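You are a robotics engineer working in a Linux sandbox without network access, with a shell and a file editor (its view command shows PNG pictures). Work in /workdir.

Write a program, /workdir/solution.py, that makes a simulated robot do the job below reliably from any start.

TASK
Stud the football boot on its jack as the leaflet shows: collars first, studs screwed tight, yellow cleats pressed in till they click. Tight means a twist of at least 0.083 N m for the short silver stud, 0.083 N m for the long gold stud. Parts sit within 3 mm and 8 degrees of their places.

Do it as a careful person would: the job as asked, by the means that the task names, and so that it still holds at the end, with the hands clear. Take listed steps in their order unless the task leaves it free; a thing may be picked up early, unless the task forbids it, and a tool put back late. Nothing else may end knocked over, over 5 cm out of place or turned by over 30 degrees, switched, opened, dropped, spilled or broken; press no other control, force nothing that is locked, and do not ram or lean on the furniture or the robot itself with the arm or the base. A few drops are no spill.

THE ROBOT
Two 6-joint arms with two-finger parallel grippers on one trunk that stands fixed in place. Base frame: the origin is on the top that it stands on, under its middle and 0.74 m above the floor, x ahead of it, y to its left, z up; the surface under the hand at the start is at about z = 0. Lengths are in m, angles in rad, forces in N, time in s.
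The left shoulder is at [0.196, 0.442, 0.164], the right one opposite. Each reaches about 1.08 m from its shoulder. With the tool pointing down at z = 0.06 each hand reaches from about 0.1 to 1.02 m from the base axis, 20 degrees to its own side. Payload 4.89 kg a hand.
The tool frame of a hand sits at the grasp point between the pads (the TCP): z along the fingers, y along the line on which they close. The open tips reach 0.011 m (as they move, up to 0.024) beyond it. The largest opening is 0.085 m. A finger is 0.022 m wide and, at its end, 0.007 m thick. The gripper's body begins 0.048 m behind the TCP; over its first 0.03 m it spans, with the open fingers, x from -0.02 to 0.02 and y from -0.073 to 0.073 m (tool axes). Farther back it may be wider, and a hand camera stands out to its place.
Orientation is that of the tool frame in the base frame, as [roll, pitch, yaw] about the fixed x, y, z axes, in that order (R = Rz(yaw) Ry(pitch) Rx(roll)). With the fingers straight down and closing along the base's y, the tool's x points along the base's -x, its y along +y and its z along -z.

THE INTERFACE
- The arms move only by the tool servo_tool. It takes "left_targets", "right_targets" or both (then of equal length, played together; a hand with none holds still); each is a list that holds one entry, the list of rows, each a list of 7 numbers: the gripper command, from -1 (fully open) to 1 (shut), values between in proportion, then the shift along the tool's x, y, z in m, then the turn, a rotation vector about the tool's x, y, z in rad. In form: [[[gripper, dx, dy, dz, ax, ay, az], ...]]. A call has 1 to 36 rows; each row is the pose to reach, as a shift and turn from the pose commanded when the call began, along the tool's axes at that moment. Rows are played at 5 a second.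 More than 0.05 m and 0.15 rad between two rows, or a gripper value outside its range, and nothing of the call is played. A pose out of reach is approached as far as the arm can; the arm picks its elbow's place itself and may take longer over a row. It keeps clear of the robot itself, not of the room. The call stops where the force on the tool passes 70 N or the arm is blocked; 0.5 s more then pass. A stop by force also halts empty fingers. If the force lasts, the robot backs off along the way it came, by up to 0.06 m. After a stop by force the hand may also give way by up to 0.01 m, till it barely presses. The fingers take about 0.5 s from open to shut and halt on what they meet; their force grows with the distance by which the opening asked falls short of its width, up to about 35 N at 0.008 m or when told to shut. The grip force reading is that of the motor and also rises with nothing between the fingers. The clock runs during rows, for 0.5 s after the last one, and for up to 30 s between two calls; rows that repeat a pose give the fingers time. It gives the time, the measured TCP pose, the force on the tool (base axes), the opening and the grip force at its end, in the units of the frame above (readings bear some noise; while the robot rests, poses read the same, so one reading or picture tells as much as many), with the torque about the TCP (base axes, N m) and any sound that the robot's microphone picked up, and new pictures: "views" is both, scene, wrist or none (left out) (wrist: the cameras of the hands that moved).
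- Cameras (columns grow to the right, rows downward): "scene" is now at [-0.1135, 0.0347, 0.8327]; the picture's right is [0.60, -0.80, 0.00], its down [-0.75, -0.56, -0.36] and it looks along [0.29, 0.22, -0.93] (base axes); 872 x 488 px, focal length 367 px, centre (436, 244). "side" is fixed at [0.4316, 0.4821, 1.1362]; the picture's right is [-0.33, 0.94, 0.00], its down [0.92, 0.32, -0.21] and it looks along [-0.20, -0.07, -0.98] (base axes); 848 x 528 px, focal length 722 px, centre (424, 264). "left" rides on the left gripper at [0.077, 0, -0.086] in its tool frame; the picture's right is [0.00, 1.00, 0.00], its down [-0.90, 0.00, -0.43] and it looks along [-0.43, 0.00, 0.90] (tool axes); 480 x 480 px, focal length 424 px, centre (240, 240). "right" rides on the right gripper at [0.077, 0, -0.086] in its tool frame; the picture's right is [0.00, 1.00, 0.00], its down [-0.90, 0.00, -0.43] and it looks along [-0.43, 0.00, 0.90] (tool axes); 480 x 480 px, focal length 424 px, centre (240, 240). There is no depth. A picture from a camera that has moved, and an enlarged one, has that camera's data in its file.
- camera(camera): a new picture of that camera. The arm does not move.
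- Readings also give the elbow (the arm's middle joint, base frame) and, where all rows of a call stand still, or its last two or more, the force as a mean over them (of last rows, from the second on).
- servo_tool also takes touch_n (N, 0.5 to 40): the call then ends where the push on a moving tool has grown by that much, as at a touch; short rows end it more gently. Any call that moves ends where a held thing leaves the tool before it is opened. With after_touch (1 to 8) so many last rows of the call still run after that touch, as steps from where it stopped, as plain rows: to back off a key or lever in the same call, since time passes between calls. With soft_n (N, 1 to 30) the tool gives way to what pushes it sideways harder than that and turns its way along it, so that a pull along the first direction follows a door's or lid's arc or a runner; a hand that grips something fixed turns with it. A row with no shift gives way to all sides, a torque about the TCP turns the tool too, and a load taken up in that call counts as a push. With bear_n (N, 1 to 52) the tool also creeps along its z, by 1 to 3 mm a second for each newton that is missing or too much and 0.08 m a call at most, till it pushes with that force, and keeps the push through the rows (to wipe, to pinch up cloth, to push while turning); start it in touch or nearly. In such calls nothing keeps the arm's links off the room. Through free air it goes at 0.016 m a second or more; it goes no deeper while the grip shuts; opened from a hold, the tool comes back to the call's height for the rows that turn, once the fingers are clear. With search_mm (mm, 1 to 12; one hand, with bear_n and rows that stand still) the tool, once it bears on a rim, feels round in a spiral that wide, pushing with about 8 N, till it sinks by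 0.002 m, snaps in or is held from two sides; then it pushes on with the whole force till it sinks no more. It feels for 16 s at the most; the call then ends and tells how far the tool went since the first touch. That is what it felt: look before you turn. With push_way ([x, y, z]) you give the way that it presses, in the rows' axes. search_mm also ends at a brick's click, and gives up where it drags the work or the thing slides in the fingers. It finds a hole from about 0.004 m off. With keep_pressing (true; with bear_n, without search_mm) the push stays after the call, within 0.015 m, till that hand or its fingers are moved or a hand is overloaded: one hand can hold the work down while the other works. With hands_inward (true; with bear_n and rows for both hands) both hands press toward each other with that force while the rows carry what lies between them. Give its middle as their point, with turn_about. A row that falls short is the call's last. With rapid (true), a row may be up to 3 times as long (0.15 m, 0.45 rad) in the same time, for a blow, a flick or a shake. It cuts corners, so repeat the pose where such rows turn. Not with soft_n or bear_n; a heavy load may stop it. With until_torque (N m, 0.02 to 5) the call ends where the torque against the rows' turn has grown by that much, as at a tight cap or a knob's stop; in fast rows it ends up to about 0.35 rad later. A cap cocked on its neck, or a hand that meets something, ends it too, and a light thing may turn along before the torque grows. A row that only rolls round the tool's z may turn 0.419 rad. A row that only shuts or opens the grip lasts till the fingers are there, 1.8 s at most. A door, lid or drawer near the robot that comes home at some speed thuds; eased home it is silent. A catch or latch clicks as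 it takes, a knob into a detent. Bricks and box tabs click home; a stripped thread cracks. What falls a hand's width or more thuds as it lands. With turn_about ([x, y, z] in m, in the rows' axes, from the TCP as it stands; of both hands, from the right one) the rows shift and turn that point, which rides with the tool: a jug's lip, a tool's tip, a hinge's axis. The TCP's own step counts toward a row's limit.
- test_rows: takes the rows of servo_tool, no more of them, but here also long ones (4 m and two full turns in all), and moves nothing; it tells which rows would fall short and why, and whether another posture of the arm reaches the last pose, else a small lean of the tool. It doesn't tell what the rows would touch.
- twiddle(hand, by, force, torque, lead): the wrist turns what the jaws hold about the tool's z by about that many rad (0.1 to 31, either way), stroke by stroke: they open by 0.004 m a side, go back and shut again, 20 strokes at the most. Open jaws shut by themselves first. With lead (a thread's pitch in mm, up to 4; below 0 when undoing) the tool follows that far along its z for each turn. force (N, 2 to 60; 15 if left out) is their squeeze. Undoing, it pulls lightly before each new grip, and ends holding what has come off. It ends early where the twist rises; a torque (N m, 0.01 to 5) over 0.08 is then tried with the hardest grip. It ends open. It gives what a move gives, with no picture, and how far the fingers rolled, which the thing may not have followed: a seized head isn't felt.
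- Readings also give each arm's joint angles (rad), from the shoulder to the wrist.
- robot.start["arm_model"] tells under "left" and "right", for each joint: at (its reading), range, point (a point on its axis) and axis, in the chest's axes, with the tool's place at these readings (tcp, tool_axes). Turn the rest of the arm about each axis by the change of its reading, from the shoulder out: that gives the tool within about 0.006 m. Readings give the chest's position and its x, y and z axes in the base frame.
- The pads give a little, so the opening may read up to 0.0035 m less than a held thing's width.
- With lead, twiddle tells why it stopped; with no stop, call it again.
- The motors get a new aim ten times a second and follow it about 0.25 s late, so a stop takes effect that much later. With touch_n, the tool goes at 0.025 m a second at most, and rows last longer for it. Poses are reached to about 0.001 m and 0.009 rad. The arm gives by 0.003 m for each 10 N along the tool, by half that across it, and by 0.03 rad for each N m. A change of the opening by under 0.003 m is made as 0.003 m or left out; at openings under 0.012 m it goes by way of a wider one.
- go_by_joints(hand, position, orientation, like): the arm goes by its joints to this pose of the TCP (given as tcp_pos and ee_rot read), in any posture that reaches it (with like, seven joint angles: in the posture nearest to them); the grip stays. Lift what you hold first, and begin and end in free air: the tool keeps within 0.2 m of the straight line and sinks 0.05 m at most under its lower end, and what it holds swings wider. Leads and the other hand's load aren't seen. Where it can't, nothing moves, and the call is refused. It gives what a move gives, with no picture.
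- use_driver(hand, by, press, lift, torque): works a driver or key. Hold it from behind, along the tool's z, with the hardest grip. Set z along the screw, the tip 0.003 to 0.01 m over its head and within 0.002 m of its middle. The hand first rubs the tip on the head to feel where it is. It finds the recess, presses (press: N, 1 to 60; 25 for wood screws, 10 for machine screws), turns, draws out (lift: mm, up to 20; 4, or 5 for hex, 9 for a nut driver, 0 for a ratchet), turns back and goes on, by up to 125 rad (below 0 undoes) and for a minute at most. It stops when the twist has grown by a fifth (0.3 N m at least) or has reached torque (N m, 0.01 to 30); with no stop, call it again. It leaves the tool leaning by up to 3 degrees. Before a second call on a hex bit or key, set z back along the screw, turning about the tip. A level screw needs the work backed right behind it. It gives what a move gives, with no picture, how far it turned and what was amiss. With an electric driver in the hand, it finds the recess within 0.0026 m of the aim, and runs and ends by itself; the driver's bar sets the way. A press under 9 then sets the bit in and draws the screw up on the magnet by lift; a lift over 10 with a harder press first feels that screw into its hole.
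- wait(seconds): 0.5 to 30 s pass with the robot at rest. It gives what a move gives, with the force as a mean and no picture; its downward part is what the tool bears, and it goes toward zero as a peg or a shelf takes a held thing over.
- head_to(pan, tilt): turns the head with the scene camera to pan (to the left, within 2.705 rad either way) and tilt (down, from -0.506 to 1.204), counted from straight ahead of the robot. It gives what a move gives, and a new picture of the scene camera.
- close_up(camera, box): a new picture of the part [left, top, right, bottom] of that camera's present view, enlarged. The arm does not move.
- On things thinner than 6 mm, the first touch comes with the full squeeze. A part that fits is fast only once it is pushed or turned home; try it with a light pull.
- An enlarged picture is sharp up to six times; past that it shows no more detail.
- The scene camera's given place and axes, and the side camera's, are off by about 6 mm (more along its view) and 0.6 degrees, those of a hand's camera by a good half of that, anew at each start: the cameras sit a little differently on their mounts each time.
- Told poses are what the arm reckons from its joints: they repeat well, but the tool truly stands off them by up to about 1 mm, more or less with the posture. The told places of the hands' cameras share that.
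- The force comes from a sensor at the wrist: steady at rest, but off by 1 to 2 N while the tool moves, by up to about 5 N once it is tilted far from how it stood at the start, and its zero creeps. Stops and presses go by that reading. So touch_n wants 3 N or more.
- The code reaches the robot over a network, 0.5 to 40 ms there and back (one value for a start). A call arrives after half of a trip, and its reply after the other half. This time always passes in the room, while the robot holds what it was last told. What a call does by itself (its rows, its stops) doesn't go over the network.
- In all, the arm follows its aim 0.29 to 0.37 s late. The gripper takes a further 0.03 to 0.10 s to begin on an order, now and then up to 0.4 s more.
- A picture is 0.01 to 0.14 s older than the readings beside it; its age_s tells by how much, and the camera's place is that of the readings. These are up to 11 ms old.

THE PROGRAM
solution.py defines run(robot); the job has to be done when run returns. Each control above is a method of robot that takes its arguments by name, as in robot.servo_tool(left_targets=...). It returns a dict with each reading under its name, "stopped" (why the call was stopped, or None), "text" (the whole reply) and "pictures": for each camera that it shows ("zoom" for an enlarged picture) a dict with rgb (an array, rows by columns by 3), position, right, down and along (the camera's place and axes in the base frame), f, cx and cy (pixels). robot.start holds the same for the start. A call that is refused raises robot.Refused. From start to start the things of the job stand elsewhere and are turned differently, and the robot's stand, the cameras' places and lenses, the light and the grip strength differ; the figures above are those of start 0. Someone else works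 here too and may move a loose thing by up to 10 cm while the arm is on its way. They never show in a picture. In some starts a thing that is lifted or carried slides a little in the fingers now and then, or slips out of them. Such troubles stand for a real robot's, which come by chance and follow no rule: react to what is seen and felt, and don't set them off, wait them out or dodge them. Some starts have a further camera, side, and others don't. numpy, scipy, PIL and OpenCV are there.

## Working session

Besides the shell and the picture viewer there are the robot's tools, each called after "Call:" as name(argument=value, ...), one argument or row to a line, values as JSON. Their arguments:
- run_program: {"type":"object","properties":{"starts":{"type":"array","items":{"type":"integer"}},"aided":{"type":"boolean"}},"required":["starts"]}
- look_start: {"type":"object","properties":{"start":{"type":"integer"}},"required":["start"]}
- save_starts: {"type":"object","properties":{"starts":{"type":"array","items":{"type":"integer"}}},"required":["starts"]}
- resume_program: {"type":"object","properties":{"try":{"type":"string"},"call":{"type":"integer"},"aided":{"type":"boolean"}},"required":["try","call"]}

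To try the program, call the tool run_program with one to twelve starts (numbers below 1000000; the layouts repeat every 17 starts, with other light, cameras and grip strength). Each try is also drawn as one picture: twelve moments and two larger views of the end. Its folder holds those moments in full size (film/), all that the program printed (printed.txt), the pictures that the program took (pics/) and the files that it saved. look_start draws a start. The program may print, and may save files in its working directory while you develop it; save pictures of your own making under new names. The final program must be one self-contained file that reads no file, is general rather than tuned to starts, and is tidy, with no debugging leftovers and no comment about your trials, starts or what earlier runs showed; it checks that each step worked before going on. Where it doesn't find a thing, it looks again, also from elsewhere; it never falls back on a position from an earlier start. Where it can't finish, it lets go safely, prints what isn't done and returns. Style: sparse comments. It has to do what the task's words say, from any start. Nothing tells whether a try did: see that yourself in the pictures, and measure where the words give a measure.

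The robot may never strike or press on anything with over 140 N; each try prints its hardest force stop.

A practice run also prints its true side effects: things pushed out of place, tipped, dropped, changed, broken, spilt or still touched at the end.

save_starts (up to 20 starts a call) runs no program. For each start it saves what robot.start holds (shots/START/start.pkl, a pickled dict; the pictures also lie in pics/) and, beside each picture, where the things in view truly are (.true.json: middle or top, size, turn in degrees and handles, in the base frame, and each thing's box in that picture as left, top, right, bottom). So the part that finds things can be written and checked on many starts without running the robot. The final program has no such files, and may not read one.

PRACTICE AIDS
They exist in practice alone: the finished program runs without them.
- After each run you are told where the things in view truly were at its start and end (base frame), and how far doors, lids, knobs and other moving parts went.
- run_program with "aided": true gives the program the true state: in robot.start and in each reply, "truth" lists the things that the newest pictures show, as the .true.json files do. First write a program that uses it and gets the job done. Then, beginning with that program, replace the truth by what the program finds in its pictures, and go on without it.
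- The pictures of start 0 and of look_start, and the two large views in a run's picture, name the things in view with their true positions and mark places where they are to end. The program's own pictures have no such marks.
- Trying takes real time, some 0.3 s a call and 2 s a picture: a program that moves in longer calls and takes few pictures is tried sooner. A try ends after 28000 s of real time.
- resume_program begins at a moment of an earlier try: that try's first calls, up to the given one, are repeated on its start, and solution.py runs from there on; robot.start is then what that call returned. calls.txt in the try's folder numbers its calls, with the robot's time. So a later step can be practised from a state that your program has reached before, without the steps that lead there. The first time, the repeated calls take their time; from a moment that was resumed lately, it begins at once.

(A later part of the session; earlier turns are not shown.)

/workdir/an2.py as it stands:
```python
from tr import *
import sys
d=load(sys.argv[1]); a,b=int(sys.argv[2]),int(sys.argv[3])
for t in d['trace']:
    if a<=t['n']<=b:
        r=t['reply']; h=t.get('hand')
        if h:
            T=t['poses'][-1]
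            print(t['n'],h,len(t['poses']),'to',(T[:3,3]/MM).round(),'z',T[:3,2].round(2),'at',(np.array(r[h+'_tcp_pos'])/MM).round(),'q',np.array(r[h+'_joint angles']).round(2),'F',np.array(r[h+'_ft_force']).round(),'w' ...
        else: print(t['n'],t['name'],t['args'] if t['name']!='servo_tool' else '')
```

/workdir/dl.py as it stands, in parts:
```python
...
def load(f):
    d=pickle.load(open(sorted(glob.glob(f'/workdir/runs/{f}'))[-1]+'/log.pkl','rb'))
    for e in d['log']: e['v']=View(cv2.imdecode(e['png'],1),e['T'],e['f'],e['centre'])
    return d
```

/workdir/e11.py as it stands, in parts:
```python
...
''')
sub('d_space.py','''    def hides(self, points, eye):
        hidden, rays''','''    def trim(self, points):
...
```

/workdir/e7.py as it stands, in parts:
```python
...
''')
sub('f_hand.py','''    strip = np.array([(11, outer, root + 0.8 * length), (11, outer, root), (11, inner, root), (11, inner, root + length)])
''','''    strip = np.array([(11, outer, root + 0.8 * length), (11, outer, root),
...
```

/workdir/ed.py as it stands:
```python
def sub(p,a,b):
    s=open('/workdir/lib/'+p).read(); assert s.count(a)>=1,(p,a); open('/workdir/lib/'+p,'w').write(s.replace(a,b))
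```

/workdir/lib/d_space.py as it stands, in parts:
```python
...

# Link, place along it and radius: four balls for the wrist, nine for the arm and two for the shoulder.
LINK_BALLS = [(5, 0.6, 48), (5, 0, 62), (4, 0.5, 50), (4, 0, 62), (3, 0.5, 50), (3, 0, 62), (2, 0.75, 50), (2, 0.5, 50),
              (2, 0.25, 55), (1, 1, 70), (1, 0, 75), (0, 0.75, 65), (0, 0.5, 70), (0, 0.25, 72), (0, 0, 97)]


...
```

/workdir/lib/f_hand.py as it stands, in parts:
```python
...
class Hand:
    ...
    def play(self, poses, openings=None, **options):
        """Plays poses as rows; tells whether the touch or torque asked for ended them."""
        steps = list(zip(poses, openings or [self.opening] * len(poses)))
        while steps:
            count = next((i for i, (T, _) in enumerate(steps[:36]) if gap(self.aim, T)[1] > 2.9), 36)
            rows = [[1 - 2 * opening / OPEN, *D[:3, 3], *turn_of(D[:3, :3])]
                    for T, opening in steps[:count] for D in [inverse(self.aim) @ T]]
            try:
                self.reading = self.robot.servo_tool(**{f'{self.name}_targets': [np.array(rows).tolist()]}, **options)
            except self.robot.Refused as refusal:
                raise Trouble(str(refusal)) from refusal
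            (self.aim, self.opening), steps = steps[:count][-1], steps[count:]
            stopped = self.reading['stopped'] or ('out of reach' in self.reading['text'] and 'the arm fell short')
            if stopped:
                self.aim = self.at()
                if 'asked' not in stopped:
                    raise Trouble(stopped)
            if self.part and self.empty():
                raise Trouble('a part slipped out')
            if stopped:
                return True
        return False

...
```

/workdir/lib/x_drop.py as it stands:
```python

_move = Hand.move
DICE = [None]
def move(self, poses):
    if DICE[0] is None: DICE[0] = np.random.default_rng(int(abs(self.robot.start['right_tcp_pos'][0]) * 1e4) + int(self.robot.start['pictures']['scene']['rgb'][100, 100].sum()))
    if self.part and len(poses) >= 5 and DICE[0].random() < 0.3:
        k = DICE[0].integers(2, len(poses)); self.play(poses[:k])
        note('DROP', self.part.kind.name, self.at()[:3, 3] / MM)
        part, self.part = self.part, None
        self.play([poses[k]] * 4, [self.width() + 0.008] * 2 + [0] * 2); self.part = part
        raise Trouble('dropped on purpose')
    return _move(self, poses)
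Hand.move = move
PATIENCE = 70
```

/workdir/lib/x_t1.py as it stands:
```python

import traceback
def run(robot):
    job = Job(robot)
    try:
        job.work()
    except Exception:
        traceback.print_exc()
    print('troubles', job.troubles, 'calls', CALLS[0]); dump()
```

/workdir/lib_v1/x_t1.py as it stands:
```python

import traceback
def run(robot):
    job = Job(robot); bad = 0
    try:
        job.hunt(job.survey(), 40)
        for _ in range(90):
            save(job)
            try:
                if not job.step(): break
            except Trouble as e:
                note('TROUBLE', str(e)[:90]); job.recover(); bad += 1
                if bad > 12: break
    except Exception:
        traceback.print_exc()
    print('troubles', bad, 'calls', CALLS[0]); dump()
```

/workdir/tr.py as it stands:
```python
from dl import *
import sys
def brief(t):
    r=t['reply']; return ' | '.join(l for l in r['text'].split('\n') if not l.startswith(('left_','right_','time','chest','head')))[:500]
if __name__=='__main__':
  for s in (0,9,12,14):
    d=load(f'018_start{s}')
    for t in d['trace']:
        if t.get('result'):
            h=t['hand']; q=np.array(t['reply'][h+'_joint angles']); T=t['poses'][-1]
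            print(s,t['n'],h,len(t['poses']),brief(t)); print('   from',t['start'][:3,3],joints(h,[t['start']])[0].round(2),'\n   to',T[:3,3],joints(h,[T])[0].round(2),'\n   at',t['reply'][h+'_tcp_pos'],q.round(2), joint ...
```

```bash
cd /workdir && cat > e15.py <<'EOF'
from ed import sub
sub('d_space.py','''# Link, place along it and radius: four balls for the wrist, nine for the arm and two for the shoulder.
LINK_BALLS = [(5, 0.6, 48), (5, 0, 62), (4, 0.5, 50), (4, 0, 62), (3, 0.5, 50), (3, 0, 62), (2, 0.75, 50), (2, 0.5, 50),
              (2, 0.25, 55), (1, 1, 70), (1, 0, 75), (0, 0.75, 65), (0, 0.5, 70), (0, 0.25, 72), (0, 0, 97)]
''','''# Link, place along it and radius: seven balls for the wrist, nine for the arm and two for the shoulder.
LINK_BALLS = [(5, 0.6, 48), (5, 0, 62), (5, -0.27, 58), (4, 0.5, 50), (4, 0, 62), (4, -0.27, 58), (3, -0.2, 58),
              (3, 0.5, 50), (3, 0, 62), (2, 0.75, 50), (2, 0.5, 50), (2, 0.25, 55), (1, 1, 70), (1, 0, 75),
              (0, 0.75, 65), (0, 0.5, 70), (0, 0.25, 72), (0, 0, 97)]
''')
sub('f_hand.py','''            stopped = self.reading['stopped'] or ('out of reach' in self.reading['text'] and 'the arm fell short')
''','''            stopped = self.reading['stopped']
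            if 'out of reach' in self.reading['text'] or 'leant on' in self.reading['text']:
                stopped = 'the arm fell short or met something'
''')
EOF
python3 e15.py; grep -n "^13[3-9][0-9] " runs/031_start43/notes.txt | cut -c1-160; python3 an2.py 031_start43 1345 1358 | cut -c1-250; for s in 42:401 45:330 47:361 50:118 51:118 52:132; do grep -B3 -A4 "^${s#*:} TROUBLE" runs/031_start${s%:*}/notes.txt | grep -v STATE | cut -c1-130; echo; done
```

```text
334:1330 probe [-0.,1.3,0.] 4.37 [0.2,-0.9,2.]
335:1334 probe [2.6,0.,0.] 3.77 [-2.1,0.,1.3]
336:1335 put lift 0.32 [0.6,-0.1,3.1] [-11.,0.4,11.8] tilt -1.58 [409.1,94.,117.8]
337:1338 recheck yellow  [80.,23.,8.,82.] [0.1,-0.4,0.] 0.56
338:1357 pressed False [0.6,-0.4,-0.8] [-10.2,5.7,54.3]
339:1358 TROUBLE a cleat does not click
340:1358 STATE  t 2122.60
341:1358 === fit yellow cleat True
342:1361 recheck yellow  [86.,28.,8.,85.] [-0.,0.5,0.] 1.00
343:1365 pick left cost 7.79 tilt 0.00 w 8.50 8.40 [1.5,-1.3,0.3]
344:1369 STATE  t 2137.70
345:1369 === fit yellow cleat False
346:1371 recheck yellow  [82.,29.,8.,72.] [-0.2,-0.3,0.] 0.80
347:1375 pick left cost 6.74 tilt 0.00 w 8.50 8.40 [1.5,-0.7,0.8]
348:1378 hold 0.83 [0.,-0.1,0.] [1.4,1.2,-0.] 8.10
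349:1378 seat 0.85 [0.4,0.3,-0.2]
350:1381 probe [0.,0.,0.] 1.32 [-0.1,-0.1,-0.7]
351:1382 put lift 0.29 [-0.3,0.2,0.8] [0.5,-1.8,3.7] tilt -1.15 [406.6,149.3,117.8]
352:1385 recheck yellow  [82.,23.,8.,84.] [-1.,-0.7,0.] 0.80
353:1395 pressed True [0.2,0.3,-0.5] [-4.,3.7,17.7]
354:1396 STATE  t 2174.70
1345 left 3 to [409.  94. 152.] z [-0. -0. -1.] at [410.  94. 154.] q [ 0.47  0.04  0.    2.04  2.09  1.57 -2.66] F [1. 2. 5.] w 0.0 False | 
1346 left 3 to [409.  94. 150.] z [-0. -0. -1.] at [410.  94. 154.] q [ 0.47  0.04  0.    2.04  2.09  1.57 -2.66] F [-1.  3. 10.] w 0.0 False | 
1347 left 3 to [409.  94. 149.] z [-0. -0. -1.] at [410.  94. 154.] q [ 0.47  0.04  0.    2.04  2.09  1.57 -2.66] F [-1.  3. 13.] w 0.0 False | 
1348 left 3 to [409.  94. 147.] z [-0. -0. -1.] at [410.  94. 154.] q [ 0.47  0.04  0.    2.04  2.09  1.57 -2.66] F [-2.  4. 18.] w 0.0 False | 
1349 left 3 to [409.  94. 145.] z [-0. -0. -1.] at [410.  94. 154.] q [ 0.47  0.04  0.    2.04  2.09  1.57 -2.66] F [-4.  5. 22.] w 0.0 False | 
1350 left 3 to [409.  94. 144.] z [-0. -0. -1.] at [410.  94. 154.] q [ 0.47  0.04  0.    2.04  2.09  1.57 -2.66] F [-4.  5. 25.] w 0.0 False | 
1351 left 3 to [409.  94. 142.] z [-0. -0. -1.] at [410.  94. 153.] q [ 0.47  0.04  0.    2.04  2.09  1.57 -2.66] F [-5.  5. 30.] w 0.0 False | 
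1352 left 3 to [409.  94. 140.] z [-0. -0. -1.] at [410.  94. 153.] q [ 0.46  0.04  0.    2.05  2.09  1.57 -2.66] F [-6.  3. 35.] w 0.0 False | 
1353 left 3 to [409.  94. 139.] z [-0. -0. -1.] at [410.  94. 153.] q [ 0.47  0.04  0.    2.04  2.09  1.57 -2.66] F [-7.  6. 38.] w 0.0 False | 
1354 left 3 to [409.  94. 137.] z [-0. -0. -1.] at [410.  93. 153.] q [ 0.46  0.04  0.    2.05  2.09  1.57 -2.66] F [-8.  4. 42.] w 0.0 False | 
1355 left 3 to [409.  94. 135.] z [-0. -0. -1.] at [410.  93. 153.] q [ 0.46  0.04  0.    2.05  2.09  1.57 -2.66] F [-9.  5. 47.] w 0.0 False | 
1356 left 3 to [409.  94. 133.] z [-0. -0. -1.] at [410.  93. 153.] q [ 0.47  0.04  0.    2.05  2.09  1.57 -2.66] F [-10.   5.  50.] w 0.0 False | 
1357 left 3 to [409.  94. 132.] z [-0. -0. -1.] at [410.  93. 153.] q [ 0.47  0.04  0.    2.05  2.09  1.57 -2.66] F [-10.   6.  54.] w 0.0 False | 
1358 left 6 to [409.  94. 199.] z [-0. -0. -1.] at [410.  94. 199.] q [ 0.47 -0.01  0.    1.97  1.96  1.57 -2.66] F [ 2.  2. -0.] w 0.0 False | 
394 --- red collar [376.5,382.7,11.5] direct 0
397 recheck red col [91.,28.,80.,44.] [0.3,-0.1,0.] 1.92
401 pick left cost 4.42 tilt 13.86 w 19.60 0.00 [0.6,0.,1.4]
401 TROUBLE the fingers missed a red collar
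406 found red col [368.1,345.6,11.5] lean 1.09 False
406 --- red collar [368.1,345.6,11.5] direct 0

323 --- red collar [395.3,540.,24.4] direct 0
326 recheck red col [90.,29.,77.,40.] [-0.9,-1.9,-0.] 1.36
330 pick left cost 2.65 tilt -0.24 w 19.60 0.00 [-0.5,0.2,0.6]
330 TROUBLE the fingers missed a red collar
333 found red col [395.1,540.,19.5] lean 0.39 False
333 --- red collar [335.1,590.1,19.5] direct 0

354 --- red collar [349.4,391.9,15.9] direct 0
357 recheck red col [87.,30.,81.,46.] [0.4,0.2,0.] 2.81
361 pick left cost 3.56 tilt 34.77 w 19.60 0.00 [-0.8,0.6,0.1]
361 TROUBLE the fingers missed a red collar
366 found red col [351.,361.6,11.5] lean 0.14 False
366 --- red collar [337.3,304.2,15.9] direct 0

109 --- short silver stud [429.1,-95.2,6.5] direct 0
113 recheck short s [70.,32.,1.,10.] [-0.2,-0.1,0.] 0.23
118 pick left cost 5.24 tilt 50.00 w 15.00 0.00 [0.3,0.2,0.]
118 TROUBLE the fingers missed a short silver stud
122 found short s [427.,-83.7,6.5] lean 90.00 False
122 --- short silver stud [302.2,-113.6,6.5] relay 0

112 --- short silver stud [234.7,91.4,6.5] direct 0
114 recheck short s [77.,35.,-3.,6.] [-0.3,-0.4,-0.] 0.07
118 pick left cost 5.00 tilt 50.00 w 15.00 0.00 [-0.2,0.,-1.]
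118 TROUBLE the fingers missed a short silver stud
129 found short s [240.4,160.4,6.5] lean 90.00 False
129 --- short silver stud [135.7,-2.1,6.5] direct 0

126 --- short silver stud [455.7,-128.1,6.5] direct 0
128 recheck short s [69.,30.,-5.,-0.] [-0.,-0.1,-0.] 0.19
132 pick left cost 5.95 tilt 50.00 w 15.00 0.00 [-1.2,2.5,3.4]
132 TROUBLE the fingers missed a short silver stud
136 found short s [464.2,-127.,6.5] lean 90.00 False
136 --- yellow cleat [375.9,134.9,4.3] relay 0
```

```bash
cd /workdir && python3 - <<'EOF'
from tr import *
import glob
for run in sorted(glob.glob('runs/031*')):
    d=load(run[5:])
    print(run[5:],[(t['n'],t['reply'].get('heard')) for t in d['trace'] if t['reply'].get('heard')])
EOF
grep -n "^13[12][0-9] " runs/031_start43/notes.txt | cut -c1-160; python3 an2.py 031_start43 1317 1336 | cut -c1-190; grep -h " probe " runs/031*/notes.txt | awk '{print $3}' | sort | uniq -c | sort -rn | head; grep -h "pressed" runs/031*/notes.txt | cut -d' ' -f3- | tr '\n' ';'
```

```text
031_start40 [(1491, 'snap'), (1520, 'snap')]
031_start41 [(445, 'thud'), (1271, 'snap'), (1303, 'snap')]
031_start42 [(432, 'thud'), (1472, 'snap'), (1500, 'snap')]
031_start43 [(345, 'thud'), (1334, 'snap'), (1395, 'snap')]
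031_start44 [(1381, 'snap'), (1413, 'snap')]
031_start45 [(1460, 'snap'), (1490, 'snap')]
031_start46 [(1359, 'snap'), (1387, 'snap')]
031_start47 [(1355, 'snap'), (1383, 'snap')]
031_start49 [(1373, 'snap'), (1402, 'snap')]
031_start50 [(1390, 'snap'), (1417, 'snap')]
031_start51 [(1498, 'snap'), (1527, 'snap')]
031_start52 [(1443, 'snap'), (1472, 'snap')]
328:1310 hold 0.82 [0.1,-0.2,0.1] [2.,1.8,-0.] 8.10
329:1310 seat 0.87 [0.4,0.2,-0.2]
330:1313 probe [0.,0.,0.] 6.60 [0.5,-0.3,2.1]
331:1317 probe [1.3,0.,0.] 5.79 [-0.4,0.,2.1]
332:1321 probe [-1.3,-0.,0.] 5.51 [1.2,0.3,2.3]
333:1325 probe [0.,-1.3,0.] 5.53 [0.5,1.,2.1]
1317 left 4 to [412.  95. 146.] z [-0.03 -0.04 -1.  ] at [411.  95. 148.] q [ 0.44  0.05  0.    2.05  2.09  1.53 -2.69] F [-4.  1.  6.] w 0.0081 False | 
1318 left 2 to [412.  95. 152.] z [-0.03 -0.04 -1.  ] at [411.  95. 151.] q [ 0.44  0.04  0.    2.05  2.08  1.53 -2.69] F [-2.  1. -1.] w 0.0081 False | 
1319 left 2 to [409.  95. 152.] z [-0.03 -0.04 -1.  ] at [410.  95. 152.] q [ 0.44  0.04  0.    2.05  2.08  1.53 -2.68] F [ 1.  2. -0.] w 0.0081 False | 
1320 left 3 to [409.  95. 152.] z [-0.03 -0.04 -1.  ] at [410.  95. 152.] q [ 0.44  0.04  0.    2.05  2.08  1.53 -2.68] F [1. 2. 0.] w 0.0081 False | 
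1321 left 4 to [409.  95. 146.] z [-0.03 -0.04 -1.  ] at [410.  95. 148.] q [ 0.44  0.04  0.    2.06  2.1   1.53 -2.68] F [3. 2. 5.] w 0.0081 False | 
1322 left 2 to [409.  95. 152.] z [-0.03 -0.04 -1.  ] at [410.  95. 152.] q [ 0.44  0.04  0.    2.05  2.08  1.53 -2.68] F [4. 2. 1.] w 0.0081 False | 
1323 left 2 to [410.  93. 152.] z [-0.03 -0.04 -1.  ] at [411.  94. 152.] q [ 0.44  0.04  0.    2.05  2.08  1.53 -2.68] F [1. 2. 0.] w 0.0081 False | 
1324 left 3 to [410.  93. 152.] z [-0.03 -0.04 -1.  ] at [411.  94. 152.] q [ 0.44  0.04  0.    2.05  2.08  1.53 -2.68] F [2. 2. 0.] w 0.0081 False | 
1325 left 4 to [410.  93. 146.] z [-0.03 -0.04 -1.  ] at [411.  94. 148.] q [ 0.44  0.05  0.    2.05  2.09  1.53 -2.68] F [-1.  4.  6.] w 0.0081 False | 
1326 left 2 to [410.  93. 152.] z [-0.03 -0.04 -1.  ] at [411.  95. 151.] q [ 0.44  0.04  0.    2.05  2.08  1.54 -2.68] F [ 1.  5. -1.] w 0.0081 False | 
1327 left 2 to [410.  93. 152.] z [-0.03 -0.04 -1.  ] at [411.  94. 151.] q [ 0.44  0.04  0.    2.05  2.08  1.54 -2.68] F [ 1.  5. -0.] w 0.0081 False | 
1328 left 2 to [410.  96. 152.] z [-0.03 -0.04 -1.  ] at [410.  96. 152.] q [ 0.44  0.04  0.    2.05  2.08  1.53 -2.69] F [ 1. -1.  0.] w 0.0081 False | 
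1329 left 3 to [410.  96. 152.] z [-0.03 -0.04 -1.  ] at [410.  96. 152.] q [ 0.44  0.04  0.    2.05  2.08  1.53 -2.69] F [ 1. -1.  1.] w 0.0081 False | 
1330 left 4 to [410.  96. 146.] z [-0.03 -0.04 -1.  ] at [411.  95. 148.] q [ 0.44  0.04  0.    2.06  2.09  1.53 -2.69] F [ 0. -3.  5.] w 0.0081 False | 
1331 left 2 to [410.  96. 152.] z [-0.03 -0.04 -1.  ] at [410.  96. 151.] q [ 0.44  0.04  0.    2.05  2.09  1.53 -2.69] F [ 2. -3. -1.] w 0.0081 False | 
1332 left 2 to [413.  95. 152.] z [-0.03 -0.04 -1.  ] at [412.  96. 152.] q [ 0.44  0.04  0.    2.04  2.07  1.53 -2.69] F [-3.  2.  3.] w 0.0081 False | 
1333 left 3 to [413.  95. 152.] z [-0.03 -0.04 -1.  ] at [412.  96. 152.] q [ 0.44  0.04  0.    2.04  2.07  1.53 -2.69] F [-3.  2.  3.] w 0.0081 False | 
1334 left 4 to [413.  95. 146.] z [-0.03 -0.04 -1.  ] at [411.  95. 148.] q [ 0.44  0.05  0.    2.05  2.09  1.53 -2.69] F [-8.  0.  6.] w 0.0081 False | heard: snap
1335 left 3 to [413.  95. 144.] z [-0.03 -0.04 -1.  ] at [411.  95. 147.] q [ 0.44  0.05  0.    2.05  2.09  1.53 -2.69] F [-11.   0.  12.] w 0.0081 False | 
1336 left 3 to [413.  95. 144.] z [-0.03 -0.04 -1.  ] at [411.  95. 147.] q [ 0.44  0.05  0.    2.05  2.09  1.53 -2.69] F [1. 1. 0.] w 0.0161 False | 
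    189 [0.,0.,0.]
      2 [1.3,0.,0.]
      2 [-1.3,-0.,0.]
      2 [-0.,1.3,0.]
      1 [2.6,0.,0.]
      1 [0.3,1.3,0.]
      1 [0.,1.3,0.]
      1 [0.,-1.3,0.]
      1 [-0.,-1.3,0.]
True [0.4,-0.2,-0.2] [-3.5,2.1,17.5];True [0.1,0.2,-0.6] [-4.7,2.9,21.4];True [0.9,0.3,-0.2] [-6.,-1.9,22.];True [0.7,0.2,-0.4] [-3.2,-2.3,20.4];True [0.3,-0.,-0.4] [-5.1,3.6,21.];True [0.8,0.3,-0.6] [-1.5,4.2,15.8];False [0.6,-0.4,-0.8] [-10.2,5.7,54.3];True [0.2,0.3,-0.5] [-4.,3.7,17.7];True [0.1,-0.,-0.3] [-2.7,0.,11.7];True [-0.1,-0.3,-0.9] [-6.,-1.2,24.6];True [0.1,-0.4,-0.3] [-5.6,1.4,17.5];True [0.,-0.4,0.] [-4.8,2.,13.9];True [-0.3,-0.3,-0.7] [-5.3,2.3,24.3];True [-0.6,0.1,-0.8] [-3.,0.7,16.8];True [0.5,-0.1,-0.5] [-5.,2.,24.8];True [0.2,-0.2,-0.3] [-3.,0.7,16.2];True [-0.3,-0.1,-0.7] [-4.7,1.4,23.4];True [-0.5,-0.3,-0.8] [-5.4,1.4,18.9];True [0.1,-0.1,-0.9] [-4.5,1.6,16.9];True [0.4,-0.4,-0.8] [-3.5,-0.7,11.6];True [0.2,-0.,-0.8] [-5.,3.6,17.8];True [0.1,0.1,-0.7] [-6.3,3.2,22.3];True [-0.2,0.2,-1.] [-7.8,3.,26.7];True [-0.2,-0.,-0.7] [-5.2,1.4,17.4];
```

```bash
cd /workdir && sed -i 's/DICE\[0\].random() < 0.3/DICE[0].random() < 0.2/' lib/x_drop.py && python3 fin.py && python3 mk.py x_dev.py x_drop.py x_t1.py && rm -rf lib_bak_034 && cp -r lib lib_bak_034
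```

```text
1923 lines
unused local edges eye
unused global _
unused global _
unused global _
unused global _
undefined set()
2020 lines
```

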